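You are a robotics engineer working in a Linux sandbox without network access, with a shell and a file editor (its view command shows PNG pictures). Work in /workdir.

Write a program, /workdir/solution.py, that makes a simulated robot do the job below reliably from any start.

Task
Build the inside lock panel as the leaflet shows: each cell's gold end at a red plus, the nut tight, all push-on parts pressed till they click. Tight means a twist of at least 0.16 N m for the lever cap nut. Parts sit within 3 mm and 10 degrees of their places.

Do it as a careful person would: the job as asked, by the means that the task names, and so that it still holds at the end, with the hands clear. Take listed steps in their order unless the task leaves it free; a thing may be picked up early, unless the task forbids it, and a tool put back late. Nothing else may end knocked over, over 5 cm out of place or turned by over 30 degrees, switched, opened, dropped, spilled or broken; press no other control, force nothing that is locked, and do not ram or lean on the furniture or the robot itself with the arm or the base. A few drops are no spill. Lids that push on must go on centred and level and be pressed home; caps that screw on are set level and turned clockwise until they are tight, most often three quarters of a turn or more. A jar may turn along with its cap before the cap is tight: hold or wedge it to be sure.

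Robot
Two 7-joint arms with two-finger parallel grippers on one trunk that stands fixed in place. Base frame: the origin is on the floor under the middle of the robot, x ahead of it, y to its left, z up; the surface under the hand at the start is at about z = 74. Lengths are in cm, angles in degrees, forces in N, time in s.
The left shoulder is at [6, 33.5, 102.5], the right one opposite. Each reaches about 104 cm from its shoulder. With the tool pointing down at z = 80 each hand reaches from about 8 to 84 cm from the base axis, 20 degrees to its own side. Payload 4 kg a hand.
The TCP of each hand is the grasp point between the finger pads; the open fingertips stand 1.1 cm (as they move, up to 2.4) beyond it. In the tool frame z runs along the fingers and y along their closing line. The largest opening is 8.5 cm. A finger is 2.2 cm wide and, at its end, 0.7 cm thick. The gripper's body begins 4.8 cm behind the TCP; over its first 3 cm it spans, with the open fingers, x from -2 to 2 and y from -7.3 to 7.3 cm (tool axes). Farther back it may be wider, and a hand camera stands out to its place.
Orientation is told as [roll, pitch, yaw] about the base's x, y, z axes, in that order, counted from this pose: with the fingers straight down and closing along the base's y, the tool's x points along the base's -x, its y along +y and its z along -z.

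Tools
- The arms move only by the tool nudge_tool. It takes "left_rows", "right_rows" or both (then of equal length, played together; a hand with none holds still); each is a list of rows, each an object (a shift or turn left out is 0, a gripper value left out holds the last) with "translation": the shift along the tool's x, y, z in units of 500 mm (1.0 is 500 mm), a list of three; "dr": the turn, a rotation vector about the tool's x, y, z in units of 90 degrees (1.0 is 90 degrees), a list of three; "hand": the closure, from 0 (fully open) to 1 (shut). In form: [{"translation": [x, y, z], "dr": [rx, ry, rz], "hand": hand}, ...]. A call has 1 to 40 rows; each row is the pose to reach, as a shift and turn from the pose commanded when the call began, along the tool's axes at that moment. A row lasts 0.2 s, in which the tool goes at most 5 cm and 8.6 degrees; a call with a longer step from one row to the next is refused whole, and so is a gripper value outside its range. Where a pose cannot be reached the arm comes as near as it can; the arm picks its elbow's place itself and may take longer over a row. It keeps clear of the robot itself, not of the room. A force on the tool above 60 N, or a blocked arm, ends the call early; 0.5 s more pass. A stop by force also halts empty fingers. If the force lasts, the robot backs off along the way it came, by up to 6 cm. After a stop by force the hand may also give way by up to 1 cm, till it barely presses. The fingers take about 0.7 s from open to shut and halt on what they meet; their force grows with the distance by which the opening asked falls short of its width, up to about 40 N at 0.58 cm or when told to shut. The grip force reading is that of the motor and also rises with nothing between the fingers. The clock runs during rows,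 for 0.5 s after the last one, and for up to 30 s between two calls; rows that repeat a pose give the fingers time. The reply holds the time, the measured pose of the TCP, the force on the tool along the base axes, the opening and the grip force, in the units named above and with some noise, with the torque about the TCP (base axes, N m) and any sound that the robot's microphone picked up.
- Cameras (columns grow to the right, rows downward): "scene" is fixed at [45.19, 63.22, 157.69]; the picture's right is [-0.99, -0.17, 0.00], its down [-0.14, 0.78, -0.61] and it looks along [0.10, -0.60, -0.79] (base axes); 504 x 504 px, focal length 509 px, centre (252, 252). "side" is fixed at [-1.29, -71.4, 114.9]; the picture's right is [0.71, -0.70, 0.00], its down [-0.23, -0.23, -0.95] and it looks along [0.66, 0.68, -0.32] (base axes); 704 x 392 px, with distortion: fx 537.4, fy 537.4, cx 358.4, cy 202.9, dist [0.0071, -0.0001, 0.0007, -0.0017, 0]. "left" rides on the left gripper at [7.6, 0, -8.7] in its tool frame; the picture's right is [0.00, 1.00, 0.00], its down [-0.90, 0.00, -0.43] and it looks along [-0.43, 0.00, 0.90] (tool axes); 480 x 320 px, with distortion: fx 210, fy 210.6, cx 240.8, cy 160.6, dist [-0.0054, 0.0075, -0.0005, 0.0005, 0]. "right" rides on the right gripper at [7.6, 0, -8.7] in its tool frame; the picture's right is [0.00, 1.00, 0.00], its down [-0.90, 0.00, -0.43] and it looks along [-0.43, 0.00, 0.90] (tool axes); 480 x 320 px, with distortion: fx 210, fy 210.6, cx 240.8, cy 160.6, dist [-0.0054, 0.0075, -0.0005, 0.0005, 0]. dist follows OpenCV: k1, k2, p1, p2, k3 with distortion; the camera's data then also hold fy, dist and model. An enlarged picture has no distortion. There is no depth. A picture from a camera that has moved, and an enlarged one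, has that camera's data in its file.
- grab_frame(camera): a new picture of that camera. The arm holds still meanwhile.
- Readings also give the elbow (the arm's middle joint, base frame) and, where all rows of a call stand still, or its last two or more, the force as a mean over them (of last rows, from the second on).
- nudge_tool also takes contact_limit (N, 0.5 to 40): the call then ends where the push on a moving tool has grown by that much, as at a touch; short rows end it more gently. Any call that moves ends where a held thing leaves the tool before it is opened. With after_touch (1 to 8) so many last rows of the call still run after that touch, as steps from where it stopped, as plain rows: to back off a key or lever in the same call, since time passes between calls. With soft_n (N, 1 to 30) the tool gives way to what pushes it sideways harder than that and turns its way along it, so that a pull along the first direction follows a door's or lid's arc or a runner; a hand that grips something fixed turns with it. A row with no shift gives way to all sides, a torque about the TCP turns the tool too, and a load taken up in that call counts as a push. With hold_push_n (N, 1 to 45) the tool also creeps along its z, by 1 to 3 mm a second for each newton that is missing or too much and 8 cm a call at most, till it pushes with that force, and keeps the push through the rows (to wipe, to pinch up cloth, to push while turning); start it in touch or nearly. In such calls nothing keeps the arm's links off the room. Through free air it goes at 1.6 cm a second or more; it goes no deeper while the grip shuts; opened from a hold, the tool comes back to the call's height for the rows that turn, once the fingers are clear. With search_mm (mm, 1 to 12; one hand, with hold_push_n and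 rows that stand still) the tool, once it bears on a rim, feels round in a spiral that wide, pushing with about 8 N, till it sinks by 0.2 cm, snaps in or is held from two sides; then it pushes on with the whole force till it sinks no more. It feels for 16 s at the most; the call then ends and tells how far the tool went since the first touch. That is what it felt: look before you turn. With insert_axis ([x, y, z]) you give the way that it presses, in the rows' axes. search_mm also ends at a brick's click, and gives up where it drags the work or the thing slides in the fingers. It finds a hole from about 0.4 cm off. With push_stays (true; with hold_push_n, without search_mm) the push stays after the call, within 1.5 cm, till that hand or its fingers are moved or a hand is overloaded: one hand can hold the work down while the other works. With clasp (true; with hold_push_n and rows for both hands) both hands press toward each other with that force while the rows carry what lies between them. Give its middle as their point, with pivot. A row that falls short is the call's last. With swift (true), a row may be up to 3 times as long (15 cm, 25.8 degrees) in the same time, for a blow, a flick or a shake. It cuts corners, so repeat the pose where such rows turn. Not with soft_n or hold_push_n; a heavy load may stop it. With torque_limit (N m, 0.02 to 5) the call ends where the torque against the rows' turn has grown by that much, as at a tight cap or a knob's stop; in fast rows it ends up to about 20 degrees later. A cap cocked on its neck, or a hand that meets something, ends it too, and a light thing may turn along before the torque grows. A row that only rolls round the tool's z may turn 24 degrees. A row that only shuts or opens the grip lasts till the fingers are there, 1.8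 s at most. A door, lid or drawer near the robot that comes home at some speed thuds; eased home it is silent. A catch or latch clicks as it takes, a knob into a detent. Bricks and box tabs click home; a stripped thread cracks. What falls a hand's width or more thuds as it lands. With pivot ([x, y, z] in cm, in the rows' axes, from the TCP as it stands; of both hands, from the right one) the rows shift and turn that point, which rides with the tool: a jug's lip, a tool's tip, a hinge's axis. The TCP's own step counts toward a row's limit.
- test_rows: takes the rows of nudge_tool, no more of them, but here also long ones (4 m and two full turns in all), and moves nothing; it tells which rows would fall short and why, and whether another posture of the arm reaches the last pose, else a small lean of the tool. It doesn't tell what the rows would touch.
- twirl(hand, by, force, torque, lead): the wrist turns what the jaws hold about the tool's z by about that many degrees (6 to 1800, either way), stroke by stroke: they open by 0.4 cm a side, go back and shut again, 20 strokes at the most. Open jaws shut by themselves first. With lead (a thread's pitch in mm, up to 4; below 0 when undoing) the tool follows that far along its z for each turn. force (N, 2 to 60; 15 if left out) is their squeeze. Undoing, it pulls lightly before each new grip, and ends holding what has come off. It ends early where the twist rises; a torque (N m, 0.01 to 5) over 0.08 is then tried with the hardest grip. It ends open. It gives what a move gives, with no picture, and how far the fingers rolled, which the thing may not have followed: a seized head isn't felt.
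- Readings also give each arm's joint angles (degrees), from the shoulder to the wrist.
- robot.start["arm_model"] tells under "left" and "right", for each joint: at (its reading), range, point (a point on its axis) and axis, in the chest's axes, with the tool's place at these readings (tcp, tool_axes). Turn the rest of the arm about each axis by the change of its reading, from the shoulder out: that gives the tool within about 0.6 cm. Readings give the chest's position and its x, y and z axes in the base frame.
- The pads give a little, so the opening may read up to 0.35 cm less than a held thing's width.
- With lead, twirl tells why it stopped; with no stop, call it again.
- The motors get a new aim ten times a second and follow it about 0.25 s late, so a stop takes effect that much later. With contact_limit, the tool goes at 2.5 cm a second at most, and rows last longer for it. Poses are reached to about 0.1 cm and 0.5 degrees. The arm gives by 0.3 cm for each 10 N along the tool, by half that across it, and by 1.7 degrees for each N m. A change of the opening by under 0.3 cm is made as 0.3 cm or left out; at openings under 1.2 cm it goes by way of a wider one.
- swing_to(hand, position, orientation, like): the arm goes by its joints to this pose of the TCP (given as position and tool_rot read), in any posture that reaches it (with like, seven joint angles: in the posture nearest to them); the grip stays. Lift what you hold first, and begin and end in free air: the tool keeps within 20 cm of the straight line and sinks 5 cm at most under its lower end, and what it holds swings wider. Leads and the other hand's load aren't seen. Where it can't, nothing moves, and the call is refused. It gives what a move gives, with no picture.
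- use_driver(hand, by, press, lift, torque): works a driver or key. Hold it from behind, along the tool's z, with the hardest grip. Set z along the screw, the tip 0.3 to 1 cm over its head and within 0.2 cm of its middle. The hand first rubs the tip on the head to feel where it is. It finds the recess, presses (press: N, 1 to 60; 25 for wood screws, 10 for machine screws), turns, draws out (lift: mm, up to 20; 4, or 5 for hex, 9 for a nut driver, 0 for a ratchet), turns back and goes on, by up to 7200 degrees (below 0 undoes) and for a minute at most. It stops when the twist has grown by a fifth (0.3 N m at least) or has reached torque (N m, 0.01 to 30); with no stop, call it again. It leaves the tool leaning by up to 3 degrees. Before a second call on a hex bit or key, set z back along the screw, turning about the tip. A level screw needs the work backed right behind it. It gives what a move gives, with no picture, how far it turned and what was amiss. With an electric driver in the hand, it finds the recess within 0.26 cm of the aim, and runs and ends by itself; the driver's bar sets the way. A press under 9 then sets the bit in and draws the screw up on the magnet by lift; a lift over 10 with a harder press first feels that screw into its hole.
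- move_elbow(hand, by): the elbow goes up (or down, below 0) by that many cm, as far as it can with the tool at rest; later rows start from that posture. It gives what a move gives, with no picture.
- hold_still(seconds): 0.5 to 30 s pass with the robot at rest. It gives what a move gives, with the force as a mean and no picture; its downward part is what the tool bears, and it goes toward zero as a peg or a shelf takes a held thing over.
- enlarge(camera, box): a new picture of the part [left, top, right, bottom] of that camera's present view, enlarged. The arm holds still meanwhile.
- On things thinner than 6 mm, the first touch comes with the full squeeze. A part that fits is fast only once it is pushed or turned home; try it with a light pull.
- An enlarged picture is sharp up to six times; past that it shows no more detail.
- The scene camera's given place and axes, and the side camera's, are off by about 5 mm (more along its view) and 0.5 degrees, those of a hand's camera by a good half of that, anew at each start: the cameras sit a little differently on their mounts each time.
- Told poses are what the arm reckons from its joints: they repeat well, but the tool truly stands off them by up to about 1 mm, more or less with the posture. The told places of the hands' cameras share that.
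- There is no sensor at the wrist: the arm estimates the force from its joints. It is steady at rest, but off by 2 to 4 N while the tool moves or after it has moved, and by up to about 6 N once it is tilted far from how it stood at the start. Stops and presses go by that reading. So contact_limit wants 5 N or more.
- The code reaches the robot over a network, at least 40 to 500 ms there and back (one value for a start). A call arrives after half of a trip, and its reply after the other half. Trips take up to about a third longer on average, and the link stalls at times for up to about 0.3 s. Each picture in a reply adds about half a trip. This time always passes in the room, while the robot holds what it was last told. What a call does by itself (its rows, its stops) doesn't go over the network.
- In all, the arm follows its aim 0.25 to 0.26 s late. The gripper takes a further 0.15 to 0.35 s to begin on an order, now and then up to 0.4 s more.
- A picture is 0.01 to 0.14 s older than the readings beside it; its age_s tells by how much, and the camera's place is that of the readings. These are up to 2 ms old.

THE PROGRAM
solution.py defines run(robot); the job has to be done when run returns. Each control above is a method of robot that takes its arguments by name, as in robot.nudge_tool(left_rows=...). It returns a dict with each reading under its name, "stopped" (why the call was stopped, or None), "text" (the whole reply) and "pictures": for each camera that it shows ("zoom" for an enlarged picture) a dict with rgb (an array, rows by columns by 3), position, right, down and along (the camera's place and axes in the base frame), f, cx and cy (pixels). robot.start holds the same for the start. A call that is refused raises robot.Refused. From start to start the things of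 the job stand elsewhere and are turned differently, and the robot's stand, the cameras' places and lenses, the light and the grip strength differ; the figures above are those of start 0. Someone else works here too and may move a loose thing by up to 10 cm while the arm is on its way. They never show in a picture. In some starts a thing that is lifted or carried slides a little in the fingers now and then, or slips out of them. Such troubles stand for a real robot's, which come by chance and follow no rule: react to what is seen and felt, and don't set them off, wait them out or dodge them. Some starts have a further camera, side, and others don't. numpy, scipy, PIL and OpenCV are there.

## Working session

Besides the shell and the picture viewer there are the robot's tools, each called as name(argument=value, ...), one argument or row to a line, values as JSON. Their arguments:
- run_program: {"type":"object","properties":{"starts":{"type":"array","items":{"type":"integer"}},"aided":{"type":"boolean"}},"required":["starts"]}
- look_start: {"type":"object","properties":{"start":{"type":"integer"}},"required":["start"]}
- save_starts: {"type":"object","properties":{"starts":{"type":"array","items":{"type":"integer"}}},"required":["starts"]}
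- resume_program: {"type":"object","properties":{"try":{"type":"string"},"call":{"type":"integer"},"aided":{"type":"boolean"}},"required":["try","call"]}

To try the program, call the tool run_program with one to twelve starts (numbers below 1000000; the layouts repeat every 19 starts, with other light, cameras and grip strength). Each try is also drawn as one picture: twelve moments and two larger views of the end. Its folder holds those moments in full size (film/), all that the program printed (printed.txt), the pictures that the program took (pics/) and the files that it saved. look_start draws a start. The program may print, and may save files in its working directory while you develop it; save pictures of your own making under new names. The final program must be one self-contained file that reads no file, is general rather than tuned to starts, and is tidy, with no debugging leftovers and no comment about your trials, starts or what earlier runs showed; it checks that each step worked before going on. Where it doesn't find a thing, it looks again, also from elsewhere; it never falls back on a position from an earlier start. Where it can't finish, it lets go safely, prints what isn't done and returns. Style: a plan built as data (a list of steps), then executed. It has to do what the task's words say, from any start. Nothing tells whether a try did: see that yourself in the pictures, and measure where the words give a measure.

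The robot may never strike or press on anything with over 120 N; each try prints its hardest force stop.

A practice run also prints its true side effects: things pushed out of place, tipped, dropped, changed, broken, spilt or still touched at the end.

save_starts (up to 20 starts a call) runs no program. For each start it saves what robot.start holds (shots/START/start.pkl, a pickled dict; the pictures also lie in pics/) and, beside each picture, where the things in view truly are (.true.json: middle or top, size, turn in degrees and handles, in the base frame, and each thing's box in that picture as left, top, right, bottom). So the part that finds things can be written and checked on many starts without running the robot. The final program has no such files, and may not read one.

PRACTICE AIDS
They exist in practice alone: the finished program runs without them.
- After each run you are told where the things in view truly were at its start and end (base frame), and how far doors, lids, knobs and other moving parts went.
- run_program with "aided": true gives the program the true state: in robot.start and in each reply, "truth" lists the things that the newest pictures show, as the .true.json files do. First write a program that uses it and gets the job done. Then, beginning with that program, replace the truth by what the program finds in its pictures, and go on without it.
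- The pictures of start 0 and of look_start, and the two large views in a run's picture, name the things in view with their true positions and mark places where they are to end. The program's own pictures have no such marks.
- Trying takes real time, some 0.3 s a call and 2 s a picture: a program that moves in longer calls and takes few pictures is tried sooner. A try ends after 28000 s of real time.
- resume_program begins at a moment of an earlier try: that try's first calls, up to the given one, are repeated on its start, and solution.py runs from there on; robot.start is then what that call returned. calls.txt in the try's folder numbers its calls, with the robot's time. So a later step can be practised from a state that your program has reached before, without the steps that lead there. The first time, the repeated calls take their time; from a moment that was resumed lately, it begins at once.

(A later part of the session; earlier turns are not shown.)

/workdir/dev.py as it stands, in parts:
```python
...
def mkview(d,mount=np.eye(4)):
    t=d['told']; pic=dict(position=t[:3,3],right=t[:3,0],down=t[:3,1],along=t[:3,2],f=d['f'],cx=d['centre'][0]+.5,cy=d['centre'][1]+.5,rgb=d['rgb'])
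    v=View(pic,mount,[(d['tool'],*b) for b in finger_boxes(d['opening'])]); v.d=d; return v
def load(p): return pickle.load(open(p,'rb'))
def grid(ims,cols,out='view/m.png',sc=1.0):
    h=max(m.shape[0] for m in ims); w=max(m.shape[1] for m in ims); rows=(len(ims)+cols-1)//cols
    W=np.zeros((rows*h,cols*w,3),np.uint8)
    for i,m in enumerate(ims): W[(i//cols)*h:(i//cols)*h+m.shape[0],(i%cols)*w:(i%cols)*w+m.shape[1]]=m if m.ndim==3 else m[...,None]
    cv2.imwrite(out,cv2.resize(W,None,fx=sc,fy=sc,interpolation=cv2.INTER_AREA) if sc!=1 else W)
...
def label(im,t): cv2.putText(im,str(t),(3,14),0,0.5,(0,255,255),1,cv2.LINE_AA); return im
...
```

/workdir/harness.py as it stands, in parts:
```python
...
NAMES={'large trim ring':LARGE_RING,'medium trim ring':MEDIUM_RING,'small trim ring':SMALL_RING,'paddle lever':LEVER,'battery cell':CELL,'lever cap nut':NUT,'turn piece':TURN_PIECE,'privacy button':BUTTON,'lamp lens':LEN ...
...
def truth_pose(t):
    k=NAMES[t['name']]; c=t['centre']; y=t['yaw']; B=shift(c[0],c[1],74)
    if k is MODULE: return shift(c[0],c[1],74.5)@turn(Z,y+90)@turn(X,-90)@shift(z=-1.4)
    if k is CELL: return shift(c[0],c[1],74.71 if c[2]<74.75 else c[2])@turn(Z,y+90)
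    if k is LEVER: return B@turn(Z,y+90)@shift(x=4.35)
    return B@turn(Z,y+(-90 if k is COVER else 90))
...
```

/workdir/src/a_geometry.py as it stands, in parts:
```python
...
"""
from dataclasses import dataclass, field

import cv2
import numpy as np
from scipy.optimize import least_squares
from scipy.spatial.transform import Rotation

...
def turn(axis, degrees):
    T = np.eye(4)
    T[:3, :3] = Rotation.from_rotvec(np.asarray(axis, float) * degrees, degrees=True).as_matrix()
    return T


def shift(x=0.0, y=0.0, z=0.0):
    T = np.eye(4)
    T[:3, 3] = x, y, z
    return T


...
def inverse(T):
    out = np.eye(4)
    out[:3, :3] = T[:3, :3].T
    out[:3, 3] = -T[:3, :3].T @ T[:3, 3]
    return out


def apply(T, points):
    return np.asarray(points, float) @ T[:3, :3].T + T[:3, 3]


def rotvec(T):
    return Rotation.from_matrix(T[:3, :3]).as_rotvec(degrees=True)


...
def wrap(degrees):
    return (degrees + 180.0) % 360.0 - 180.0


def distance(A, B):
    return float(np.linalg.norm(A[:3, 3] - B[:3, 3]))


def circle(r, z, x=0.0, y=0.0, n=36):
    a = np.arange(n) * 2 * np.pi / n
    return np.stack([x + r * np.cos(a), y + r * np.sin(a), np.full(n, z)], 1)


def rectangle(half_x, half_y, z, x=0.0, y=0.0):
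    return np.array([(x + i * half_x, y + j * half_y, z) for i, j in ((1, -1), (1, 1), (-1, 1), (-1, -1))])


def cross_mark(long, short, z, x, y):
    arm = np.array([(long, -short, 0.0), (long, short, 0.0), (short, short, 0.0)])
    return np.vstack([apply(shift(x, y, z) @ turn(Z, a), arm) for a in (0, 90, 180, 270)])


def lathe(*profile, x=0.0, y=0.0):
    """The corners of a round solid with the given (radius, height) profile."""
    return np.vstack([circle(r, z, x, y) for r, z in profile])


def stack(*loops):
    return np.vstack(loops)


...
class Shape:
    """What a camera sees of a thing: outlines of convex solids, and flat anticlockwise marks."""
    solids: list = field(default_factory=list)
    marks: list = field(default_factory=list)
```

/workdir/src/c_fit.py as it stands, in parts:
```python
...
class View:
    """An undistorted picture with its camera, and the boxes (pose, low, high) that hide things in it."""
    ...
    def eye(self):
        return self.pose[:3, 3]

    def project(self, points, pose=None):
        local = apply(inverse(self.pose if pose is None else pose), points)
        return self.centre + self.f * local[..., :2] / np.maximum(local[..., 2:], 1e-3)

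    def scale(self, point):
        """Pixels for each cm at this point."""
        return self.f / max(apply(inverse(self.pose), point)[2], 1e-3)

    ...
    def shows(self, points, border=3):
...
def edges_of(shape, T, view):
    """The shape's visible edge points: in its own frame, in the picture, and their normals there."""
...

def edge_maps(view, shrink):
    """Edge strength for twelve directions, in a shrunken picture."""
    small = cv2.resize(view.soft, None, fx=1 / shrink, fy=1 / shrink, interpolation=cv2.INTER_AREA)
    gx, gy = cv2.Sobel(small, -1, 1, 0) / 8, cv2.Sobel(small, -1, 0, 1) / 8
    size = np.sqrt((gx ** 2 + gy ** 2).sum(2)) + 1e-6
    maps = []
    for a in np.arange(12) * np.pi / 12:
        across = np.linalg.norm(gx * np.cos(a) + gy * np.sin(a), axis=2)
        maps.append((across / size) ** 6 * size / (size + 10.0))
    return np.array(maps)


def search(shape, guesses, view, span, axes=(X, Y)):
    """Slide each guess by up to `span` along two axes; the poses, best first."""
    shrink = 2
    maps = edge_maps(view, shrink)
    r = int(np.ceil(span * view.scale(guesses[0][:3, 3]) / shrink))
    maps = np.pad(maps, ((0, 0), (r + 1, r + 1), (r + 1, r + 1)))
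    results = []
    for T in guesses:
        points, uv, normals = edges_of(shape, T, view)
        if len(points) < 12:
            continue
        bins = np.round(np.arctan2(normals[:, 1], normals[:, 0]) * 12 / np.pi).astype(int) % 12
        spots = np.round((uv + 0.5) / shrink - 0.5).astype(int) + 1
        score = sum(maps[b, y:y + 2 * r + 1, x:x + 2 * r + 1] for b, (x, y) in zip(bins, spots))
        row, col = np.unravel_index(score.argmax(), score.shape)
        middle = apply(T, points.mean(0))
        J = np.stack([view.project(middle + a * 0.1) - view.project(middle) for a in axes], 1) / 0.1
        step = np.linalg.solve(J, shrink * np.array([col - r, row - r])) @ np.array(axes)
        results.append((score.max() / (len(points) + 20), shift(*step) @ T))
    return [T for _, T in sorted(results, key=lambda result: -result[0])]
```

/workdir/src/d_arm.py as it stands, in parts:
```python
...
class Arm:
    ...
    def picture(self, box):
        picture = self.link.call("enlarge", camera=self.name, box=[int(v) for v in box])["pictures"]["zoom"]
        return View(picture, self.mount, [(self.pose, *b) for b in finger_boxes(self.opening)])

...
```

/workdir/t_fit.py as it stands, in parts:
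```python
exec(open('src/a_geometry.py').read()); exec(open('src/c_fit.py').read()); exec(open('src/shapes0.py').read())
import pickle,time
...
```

View /workdir/view/m.png

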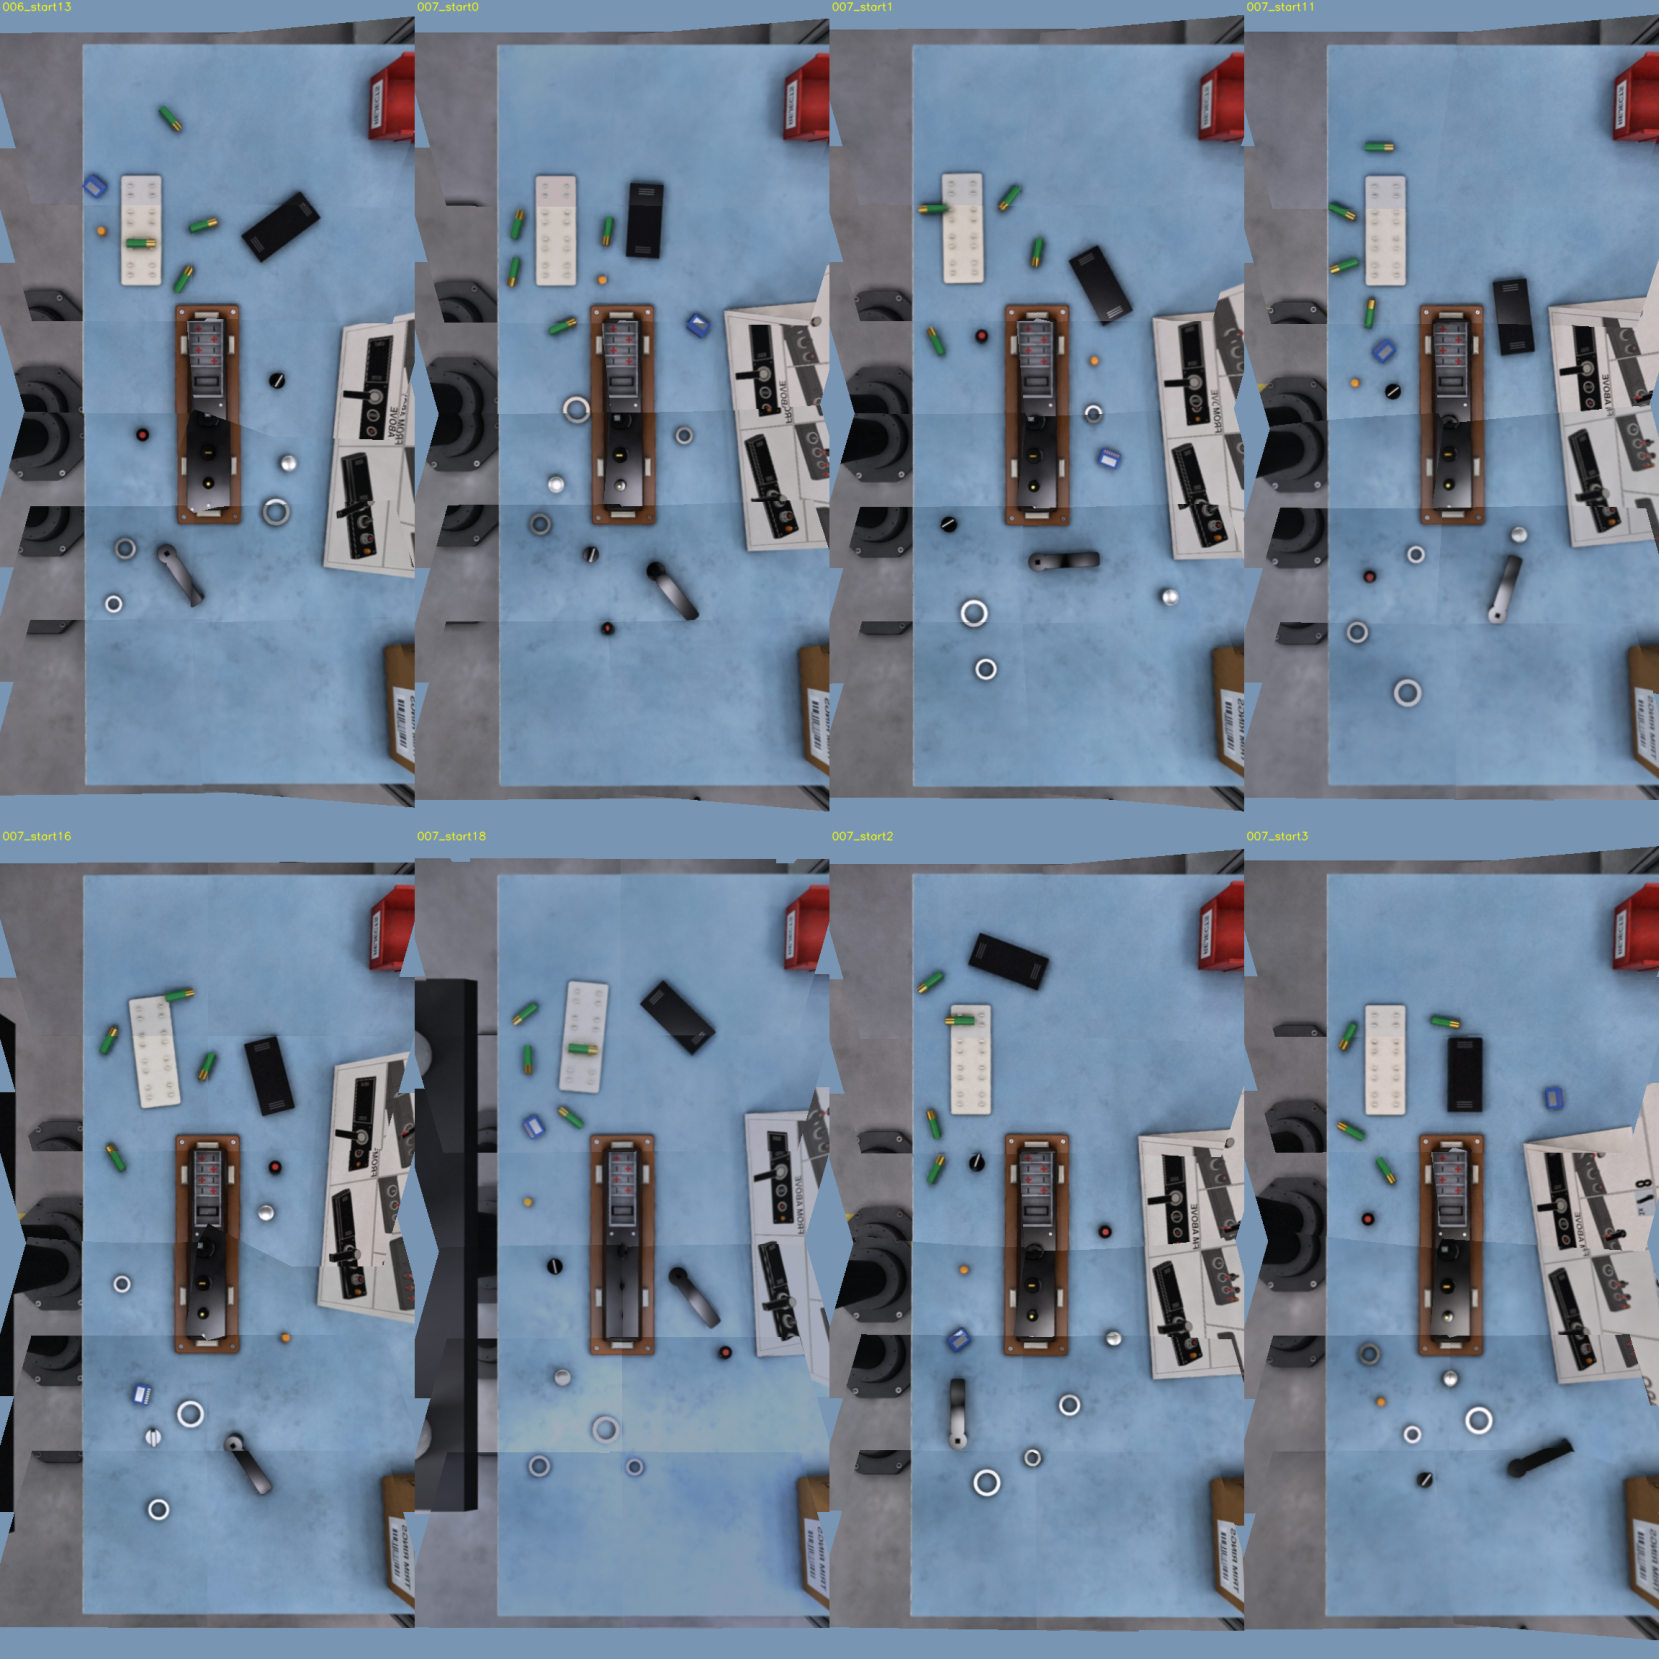

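```bash
cd /workdir; python3 - <<'E'
s=open('src/c_fit.py').read()
a=s.index('def edge_maps(')
s=s[:a]+'''def edge_maps(view, shrink):
    """Edge strength for twelve directions, in a shrunken picture."""
    small = cv2.resize(view.soft, None, fx=1 / shrink, fy=1 / shrink, interpolation=cv2.INTER_AREA)
    gx, gy = cv2.Sobel(small, -1, 1, 0) / 8, cv2.Sobel(small, -1, 0, 1) / 8
    size = np.sqrt((gx ** 2 + gy ** 2).sum(2)) + 1e-6
    maps = []
    for a in (np.arange(12) * np.pi / 12).tolist():
        across = np.linalg.norm(gx * math.cos(a) + gy * math.sin(a), axis=2)
        maps.append((across / size) ** 6 * size / (size + 10.0))
    return np.array(maps)


def direction_bins(normals):
    return np.round(np.arctan2(normals[:, 1], normals[:, 0]) * 12 / np.pi).astype(int) % 12


def slid_sum(maps, uv, reach):
    """The sum of each map at its spot, for all shifts of the spots by up to reach = (columns, rows)."""
    size = 2 * np.asarray(reach) + 1
    total = np.zeros(size[::-1], np.float32)
    for values, corner in zip(maps, np.round(uv).astype(int) - reach):
        low, high = np.maximum(corner, 0), np.minimum(corner + size, values.shape[::-1])
        if np.all(high > low):
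            (a, b), (c, d) = low - corner, high - corner
            total[b:d, a:c] += values[low[1]:high[1], low[0]:high[0]]
    return total


def search(shape, guesses, view, span, axes=(X, Y)):
    """Slide each guess by up to `span` along two axes; the poses, best first."""
    maps = edge_maps(view, 2)
    r = int(np.ceil(span * view.scale(guesses[0][:3, 3]) / 2))
    results = []
    for T in guesses:
        points, uv, normals = edges_of(shape, T, view)
        if len(points) < 8:
            results.append((0.0, T))
            continue
        score = slid_sum([maps[b] for b in direction_bins(normals)], uv / 2 - 0.25, (r, r))
        row, col = np.unravel_index(score.argmax(), score.shape)
        middle = apply(T, points.mean(0))
        J = np.stack([view.project(middle + a * 0.1) - view.project(middle) for a in axes], 1) / 0.1
        step = np.linalg.solve(J, 2 * np.array([col - r, row - r])) @ np.array(axes)
        results.append((score.max() / (len(points) + 20), shift(*step) @ T))
    return [T for _, T in sorted(results, key=lambda result: -result[0])]
'''
open('src/c_fit.py','w').write(s)
s=open('src/a_geometry.py').read()
s=s.replace('from dataclasses import dataclass, field\n','import math\nfrom dataclasses import dataclass, field\n').replace('from scipy.optimize import least_squares\n','')
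s=s.replace('''    marks: list = field(default_factory=list)
''','''    marks: list = field(default_factory=list)

    @property
    def corners(self):
        return np.vstack(self.solids + self.marks)
''')
open('src/a_geometry.py','w').write(s)
E
cat > src/b_parts.py <<'E'


# ---------------------------------------------------------------- the panel and its parts
# The panel's frame lies on the table under the middle of the shell, with y toward the lamp.
# A part's frame lies under its middle as it is fitted; a cell's lies on its axis, with x toward the gold end.

TABLE_HEIGHT = 74.0
SOCKET, BAY, SPINDLE, BLADE, PIN, LAMP = -5.8, -9.6, 1.2, 6.8, 11.6, 15.1
SLOTS = [-14.64 + 1.81 * i for i in range(4)]
SIGN_X, SIGN_Z = 1.3, 1.87
FRONT = turn(X, 90)
LYING = turn(X, -90)

# The room that the finished panel takes up: x range, y range and height.
PANEL_BLOCKS = [((-5.6, 5.6), (-19.1, 19.1), 0.9), ((-4.7, 4.7), (-18.0, 18.0), 2.2),
                ((-3.6, 3.6), (-16.9, 16.9), 4.9), ((-1.7, 1.7), (-0.5, 13.0), 8.2)]


def panel_shape(polarity):
    """The panel's clear marks, with each slot's plus on the given side of x."""
    marks = [circle(0.24, 3.57, x, y) for x in (-2.6, 2.6) for y in (-2.0, 15.8)]
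    marks += [rectangle(0.43, 0.125, 4.8, y=BLADE), circle(0.22, 4.8, y=PIN), circle(0.3, 3.83, y=LAMP)]
    for side, y in zip(polarity, SLOTS):
        marks += [cross_mark(0.55, 0.15, SIGN_Z, side * SIGN_X, y), rectangle(0.125, 0.45, SIGN_Z, -side * SIGN_X, y)]
    return Shape(marks=marks)


@dataclass(eq=False)
class Kind:
    """A kind of thing.

    probes: points on it, by the colour that they have.
    period: the turn about z after which it looks the same, 0 if it is round.
    grip: how it is held for fitting: its width there, the fingertips' height, and the fingers' turn from closing along y.
    rests: the poses in which it lies on the table, each with the (turn, width) pairs that the fingers can take it by.
    """
    name: str
    shape: Shape
    probes: dict
    period: int
    grip: tuple = ()
    rests: list = field(default_factory=lambda: [(np.eye(4), [])])


def all_round(width):
    return [(np.eye(4), [(yaw, width) for yaw in range(0, 180, 30)])]


def ring(name, outer, inner):
    return Kind(name, Shape(marks=[circle(outer - 0.05, 0.8), circle(inner, 0.8)]),
                {"other": circle((outer + inner) / 2, 0.8, n=8)}, 0, (2 * outer, 0.2, 0), all_round(2 * outer))


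BOARD = Kind("board", Shape(marks=[rectangle(5.5, 19.0, 0.6)]),
             {"brown": [(x, y, 0.8) for x in (-4.9, 4.9) for y in (-16, -5, 0, 5, 16)]}, 180)
LARGE_RING = ring("large trim ring", 2.35, 1.71)
MEDIUM_RING = ring("medium trim ring", 1.85, 1.31)
SMALL_RING = ring("small trim ring", 1.5, 1.01)
NUT = Kind("lever cap nut", Shape(marks=[circle(1.27, 1.31)]),
           {"other": circle(0.6, 1.4, n=6)}, 0, (2.6, 0.3, 0), all_round(2.6))
LENS = Kind("lamp lens", Shape([lathe((0.69, 0), (0.69, 1.1), (0.55, 1.3))], [circle(0.55, 1.3)]),
            {"orange": circle(0.3, 1.0, n=4)}, 0, (1.4, 0.3, 0), all_round(1.4))
BUTTON = Kind("privacy button", Shape([lathe((1.11, 0), (1.11, 1.49), (0.95, 1.6))], [circle(0.51, 1.61)]),
              {"red": circle(0.2, 1.6, n=4)}, 0, (2.3, 0.4, 0), all_round(2.3))
TURN_PIECE = Kind(
    "turn piece",
    Shape([lathe((1.37, 0), (1.37, 0.62)), stack(rectangle(1.33, 0.38, 0.7), rectangle(1.33, 0.38, 2.03))],
          [rectangle(1.12, 0.1, 2.11)]),
    {"other": rectangle(0.3, 0.8, 0.7)}, 180, (0.85, 0.95, 0), all_round(2.8))
LEVER = Kind(
    "paddle lever",
    Shape([lathe((1.58, 0), (1.58, 2.32)),
           stack(rectangle(4.62, 1.17, 1.53, x=-5.62), rectangle(4.62, 1.17, 2.29, x=-5.62)),
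           stack(rectangle(0.5, 1.17, 0.08, x=-9.73), rectangle(0.5, 1.17, 1.6, x=-9.73))],
          [rectangle(0.43, 0.43, 2.4)]),
    {"other": [(x, 0, 2.3) for x in (1, -1.5, -3.5, -5.5, -7.5, -9.5)]}, 360, (3.2, 0.5, 0),
    [(np.eye(4), [(-20, 3.2), (0, 3.2), (20, 3.2)])])
COVER = Kind(
    "cell bay cover",
    Shape([stack(rectangle(2.89, 6.39, 0), rectangle(2.89, 6.39, 1.19))],
          [rectangle(1.31, 0.09, 1.3, y=side * y) for side in (1, -1) for y in (4.71, 5.11, 5.51)]),
    {"dark": stack(rectangle(2.2, 5.6, 1.3), rectangle(2.2, 2.0, 1.3))}, 180, (5.8, 0.45, 90),
    [(np.eye(4), [(90, 5.8)])])
MODULE = Kind(
    "radio module",
    Shape([stack(rectangle(1.7, 0.5, 0.02), rectangle(1.7, 0.5, 2.79))],
          [apply(FRONT, rectangle(1.2, 0.61, 0.5, y=1.8))]
          + [apply(FRONT, rectangle(0.1, 0.25, 0.5, x=0.4 * k, y=0.45)) for k in range(-3, 4)]),
    {"blue": [(x, -0.2, z) for x in (-1.45, 1.45) for z in (1.0, 2.5)]}, 360, (1.0, 1.6, 0),
    [(shift(z=0.5) @ LYING @ shift(z=-1.4), [(90, 3.4), (0, 2.8)]), (np.eye(4), [(0, 1.0)])])
CELL = Kind(
    "cell", Shape([apply(turn(Y, 90), lathe((0.65, -2.45), (0.7, -2.4), (0.7, 2.4), (0.65, 2.45)))]),
    {"green": [(x, 0, 0.5) for x in (-1.9, -1.0, 0.2)], "gold": rectangle(0.3, 0.35, 0.5, x=1.75)}, 360,
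    (1.42, -0.3, 0), [(shift(z=0.71), [(0, 1.42), (90, 5.0)])])
E
cat > src/e_chart.py <<'E'


# ---------------------------------------------------------------- the table from above

# Log ratios (red to green, blue to green) of each colour, once the table's own colour is divided out.
HUES = {"green": (-0.7, -0.7), "orange": (0.7, -1.05), "gold": (0.5, -0.95), "brown": (0.65, -0.5),
        "red": (1.2, -0.25), "blue": (-0.35, 0.5)}


def table_colour(rgb):
    """The colour of the light blue table top in a picture."""
    pixels = rgb[::4, ::4].reshape(-1, 3) + 1.0
    red, green, blue = np.log(pixels).T
    plain = (green > np.log(50)) & (blue - green < 0.4) & (blue - green > -0.1) & (green - red < 0.55)
    if plain.sum() < 50:
        return np.median(pixels, axis=0)
    blueness = (blue - red)[plain]
    return np.median(pixels[plain][blueness > np.percentile(blueness, 88) - 0.12], axis=0)


def likeness(colour, relative):
    """How far colours relative to the table's are the named one, from 0 to 1; "other" is all that is not table."""
    red, green, blue = np.moveaxis(np.log((relative + 0.04) / 1.04), -1, 0)
    if colour == "dark":
        return np.clip((-0.15 - blue) / 0.5, 0, 1)
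    if colour == "other":
        off = np.maximum(np.hypot(red - green, blue - green) / 0.2, np.maximum(red / 0.45, -green / 1.1))
        return np.clip(3 * off - 1.3, 0, 1)
    a, b = np.array(HUES[colour]) / np.dot(HUES[colour], HUES[colour])
    along, across = a * (red - green) + b * (blue - green), a * (blue - green) - b * (red - green)
    return np.clip((along - 1.5 * np.abs(across) - 0.2) / 0.3, 0, 1)


def colours_agree(kind, T, view):
    """The least share of any colour's probes that show it."""
    shares = [1.0]
    for colour, points in kind.probes.items():
        points = apply(T, points)
        points = points[view.shows(points)]
        if len(points):
            seen = view.colours(view.project(points)[None]) / table_colour(view.rgb)
            shares.append(likeness(colour, seen).mean())
    return min(shares)


def yaws(kind, step):
    return [turn(Z, yaw) for yaw in np.arange(0, kind.period or 1, step)]


def disc(radius):
    return cv2.getStructuringElement(cv2.MORPH_ELLIPSE, (2 * round(radius) + 1,) * 2)


class Chart:
    """A plan view round a frame on the table, in colours relative to the table's own."""

    def __init__(self, frame, half_size, scale):
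        self.frame, self.scale = frame, scale
        self.half = np.array(half_size) * scale
        self.x, self.y = np.meshgrid(np.arange(-self.half[0], self.half[0] + 1) / scale,
                                     np.arange(self.half[1], -self.half[1] - 1, -1) / scale)
        self.colour = np.ones(self.x.shape + (3,), np.float32)
        self.slant = np.full(self.x.shape, np.inf)

    def view(self):
        x, y, z = self.frame[:3, :3].T
        return View(dict(position=self.frame[:3, 3] + 1000 * z, right=x, down=-y, along=-z, f=1000 * self.scale,
                         cx=self.half[0] + 0.5, cy=self.half[1] + 0.5, rgb=160 * np.minimum(self.colour, 2)), np.eye(4))

    def pixels(self, points):
        return self.half + apply(inverse(self.frame), points)[..., :2] * (self.scale, -self.scale)

    def at(self, values, points):
        col, row = np.clip(np.round(self.pixels(points)).astype(int), 0, 2 * self.half).T
        return values[row, col]

    def near(self, point, radius):
        x, y, _ = apply(inverse(self.frame), point)
        return np.hypot(self.x - x, self.y - y) < radius

    def footprint(self, shape, T, margin):
        mask = np.zeros(self.x.shape, np.uint8)
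        for solid in shape.solids or shape.marks:
            cv2.fillConvexPoly(mask, cv2.convexHull(np.round(self.pixels(apply(T, solid))).astype(np.int32)), 1)
        return cv2.dilate(mask, disc(margin * self.scale)) > 0

    def add(self, view, fresh=False):
        """Draw in what this view shows more from above than earlier ones; a fresh one prevails anyhow."""
        points = apply(self.frame, np.stack([self.x, self.y, np.full_like(self.x, 0.7)], -1))
        slant = np.linalg.norm((points - view.eye)[..., :2], axis=-1) / (view.eye[2] - points[..., 2])
        use = (slant < np.maximum(self.slant, 0.6 * fresh)) & (slant < 1.3)
        use[use] = view.shows(points[use])
        colours = view.colours(view.project(points))
        self.colour[use], self.slant[use] = colours[use] / table_colour(view.rgb), slant[use]

    def candidates(self, kind, allowed):
        """Poses in which a thing of this kind may lie, with their scores, best first."""
        view = self.view()
        edges = [cv2.GaussianBlur(m, (0, 0), 0.8) for m in edge_maps(view, 1)]
        clues = {colour: cv2.blur(likeness(colour, self.colour).astype(np.float32), (3, 3)) for colour in kind.probes}
        size = np.linalg.norm(np.ptp(kind.shape.corners, axis=0))
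        poses = [self.frame @ yaw @ rest for rest, _ in kind.rests for yaw in yaws(kind, min(15, 70 / size))]
        best, which = np.zeros(self.x.shape, np.float32), np.zeros(self.x.shape, int)
        for i, T in enumerate(poses):
            _, uv, normals = edges_of(kind.shape, T, view)
            score = slid_sum([edges[b] for b in direction_bins(normals)], uv, self.half) / len(uv)
            for colour, points in kind.probes.items():
                score *= 0.1 + slid_sum([clues[colour]] * len(points), view.project(apply(T, points)), self.half) / len(points)
            which[score > best] = i
            best = np.maximum(best, score)
        best *= allowed
        found = []
        while len(found) < 6 and best.max() > 0:
            spot = np.unravel_index(best.argmax(), best.shape)
            T = shift(*self.frame[:3, :3] @ (self.x[spot], self.y[spot], 0.0)) @ poses[which[spot]]
            found.append((float(best[spot]), T))
            best[self.near(T[:3, 3], 1.3)] = 0
        return found


class Table(Chart):
    """The chart round the panel, and how high things stand on it."""

    def __init__(self, panel):
        super().__init__(panel, (32, 66), 8)
        self.fixed = np.zeros(self.x.shape, np.float32)
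        for (x0, x1), (y0, y1), height in PANEL_BLOCKS:
            self.fixed[(self.x > x0) & (self.x < x1) & (self.y > y0) & (self.y < y1)] = height
        self.tall = np.zeros_like(self.fixed)
        self.open = self.fixed == 0

    def things(self):
        return likeness("other", self.colour) > 0.5

    def find_borders(self):
        """Tell the wide stretches that are not table: the floor in front, and the tall things at the back."""
        things = (self.things() & (self.fixed == 0)).astype(np.uint8)
        wide = cv2.morphologyEx(cv2.morphologyEx(things, cv2.MORPH_CLOSE, disc(3)), cv2.MORPH_OPEN, disc(4.5 * self.scale))
        wide = cv2.dilate(wide, disc(2 * self.scale)) & things | wide
        self.open = (wide == 0) & (self.fixed == 0) & (np.abs(self.y) < 63)
        back = cv2.dilate(wide * ((self.x > 12) & (np.abs(self.y) < 62)), disc(0.6 * self.scale))
        self.tall = np.minimum(3.5 * cv2.distanceTransform(back, cv2.DIST_L2, 5) / self.scale, 28)

    def free_spots(self, radius, middle):
        """A few places with this much bare table round them, the nearest to `middle` first."""
        bare = (self.open & ~self.things()).astype(np.uint8)
        room = cv2.distanceTransform(bare, cv2.DIST_L2, 5) / self.scale
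        x, y, _ = apply(inverse(self.frame), middle)
        worth = np.where(room > radius, 4 * np.minimum(room, radius + 5) - np.hypot(self.x - x, self.y - y), -np.inf)
        spots = []
        while len(spots) < 7 and worth.max() > -np.inf:
            spot = np.unravel_index(worth.argmax(), worth.shape)
            spots.append(self.frame @ shift(self.x[spot], self.y[spot]))
            worth[self.near(spots[-1][:3, 3], 9)] = -np.inf
        return spots
E
cat > ch0.py <<'E'
from dev import *
exec(open('harness.py').read())
cal=load('cal.pkl'); RUNS=sorted({k[0] for k in cal})
def chart(run):
    d=load(f'runs/{run}/data.pkl'); C=Table(cal[run,'right'][0])
    for v in d['views']:
        if v['tag']=='survey': C.add(mkview(v,cal[run,v['arm']][1]))
    C.find_borders()
    return C,d
def show(C): return np.ascontiguousarray(np.clip(C.colour*(120,150,180),0,255).astype(np.uint8)[:,:,::-1])
if __name__=='__main__':
    ims=[]; res={}
    for run in RUNS:
        C,d=chart(run); im=show(C); im[C.things()]//=2; im[C.things(),2]+=100; im[~C.open,1]//=2; im[C.tall>3.5,0]=255; ims.append(label(im,run))
        for k in dict.fromkeys(NAMES.values()):
            t=time.time(); cs=C.candidates(k,C.open); dt=time.time()-t
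            tr=[truth_pose(t) for t in d['truth'] if NAMES.get(t['name']) is k]
            ok=[any(distance(T,P)<1.3 and (k.period==0 or abs(wrap((np.linalg.norm(rotvec(inverse(T)@P)))*360/k.period))<25*360/k.period) for P in tr) for _,T in cs]
            good=[s for (s,_),o in zip(cs,ok) if o]; bad=[s for (s,_),o in zip(cs,ok) if not o]
            res.setdefault(k.name,[]).append(f"{100*(good[len(tr)-1] if len(good)>=len(tr) else 0):.0f}/{100*max(bad+[0]):.0f}")
            if run==RUNS[-1]: print(k.name,round(dt,1),' '.join(res[k.name]))
    grid(ims,6,sc=0.6)
E
python3 ch0.py
```

```text
large trim ring 0.2 77/32 79/31 88/31 85/28 90/30 68/29 93/31 91/26 91/27 89/30 84/28 89/28
medium trim ring 0.2 71/46 64/54 91/55 82/54 91/54 76/38 89/60 59/65 66/59 85/58 87/46 87/48
small trim ring 0.2 87/62 75/59 69/75 83/65 88/73 72/60 83/68 85/55 85/60 85/63 84/59 86/66
paddle lever 1.2 56/51 47/48 46/49 54/49 51/48 48/43 57/49 63/49 51/48 53/48 58/46 57/52
cell 0.5 0/54 45/0 43/7 56/5 51/0 46/5 50/5 53/5 0/5 48/5 52/6 4/49
lever cap nut 0.2 83/80 69/77 69/80 77/77 73/82 67/79 79/82 75/80 69/73 72/78 67/61 65/81
turn piece 0.3 78/58 65/52 78/53 80/64 57/68 80/59 71/59 74/55 80/66 71/61 73/60 63/53
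privacy button 0.2 80/33 70/32 79/31 74/34 81/31 78/30 81/32 81/32 56/31 81/30 44/29 80/28
lamp lens 0.2 77/43 76/44 78/52 76/44 71/52 71/42 75/42 75/46 75/48 70/37 75/43 78/54
radio module 0.8 0/52 0/45 0/46 0/46 0/47 0/49 0/44 0/48 0/50 0/42 0/19 0/47
cell bay cover 1.2 51/36 56/40 50/35 54/35 56/36 55/38 52/37 53/39 54/35 52/37 55/37 52/38
```

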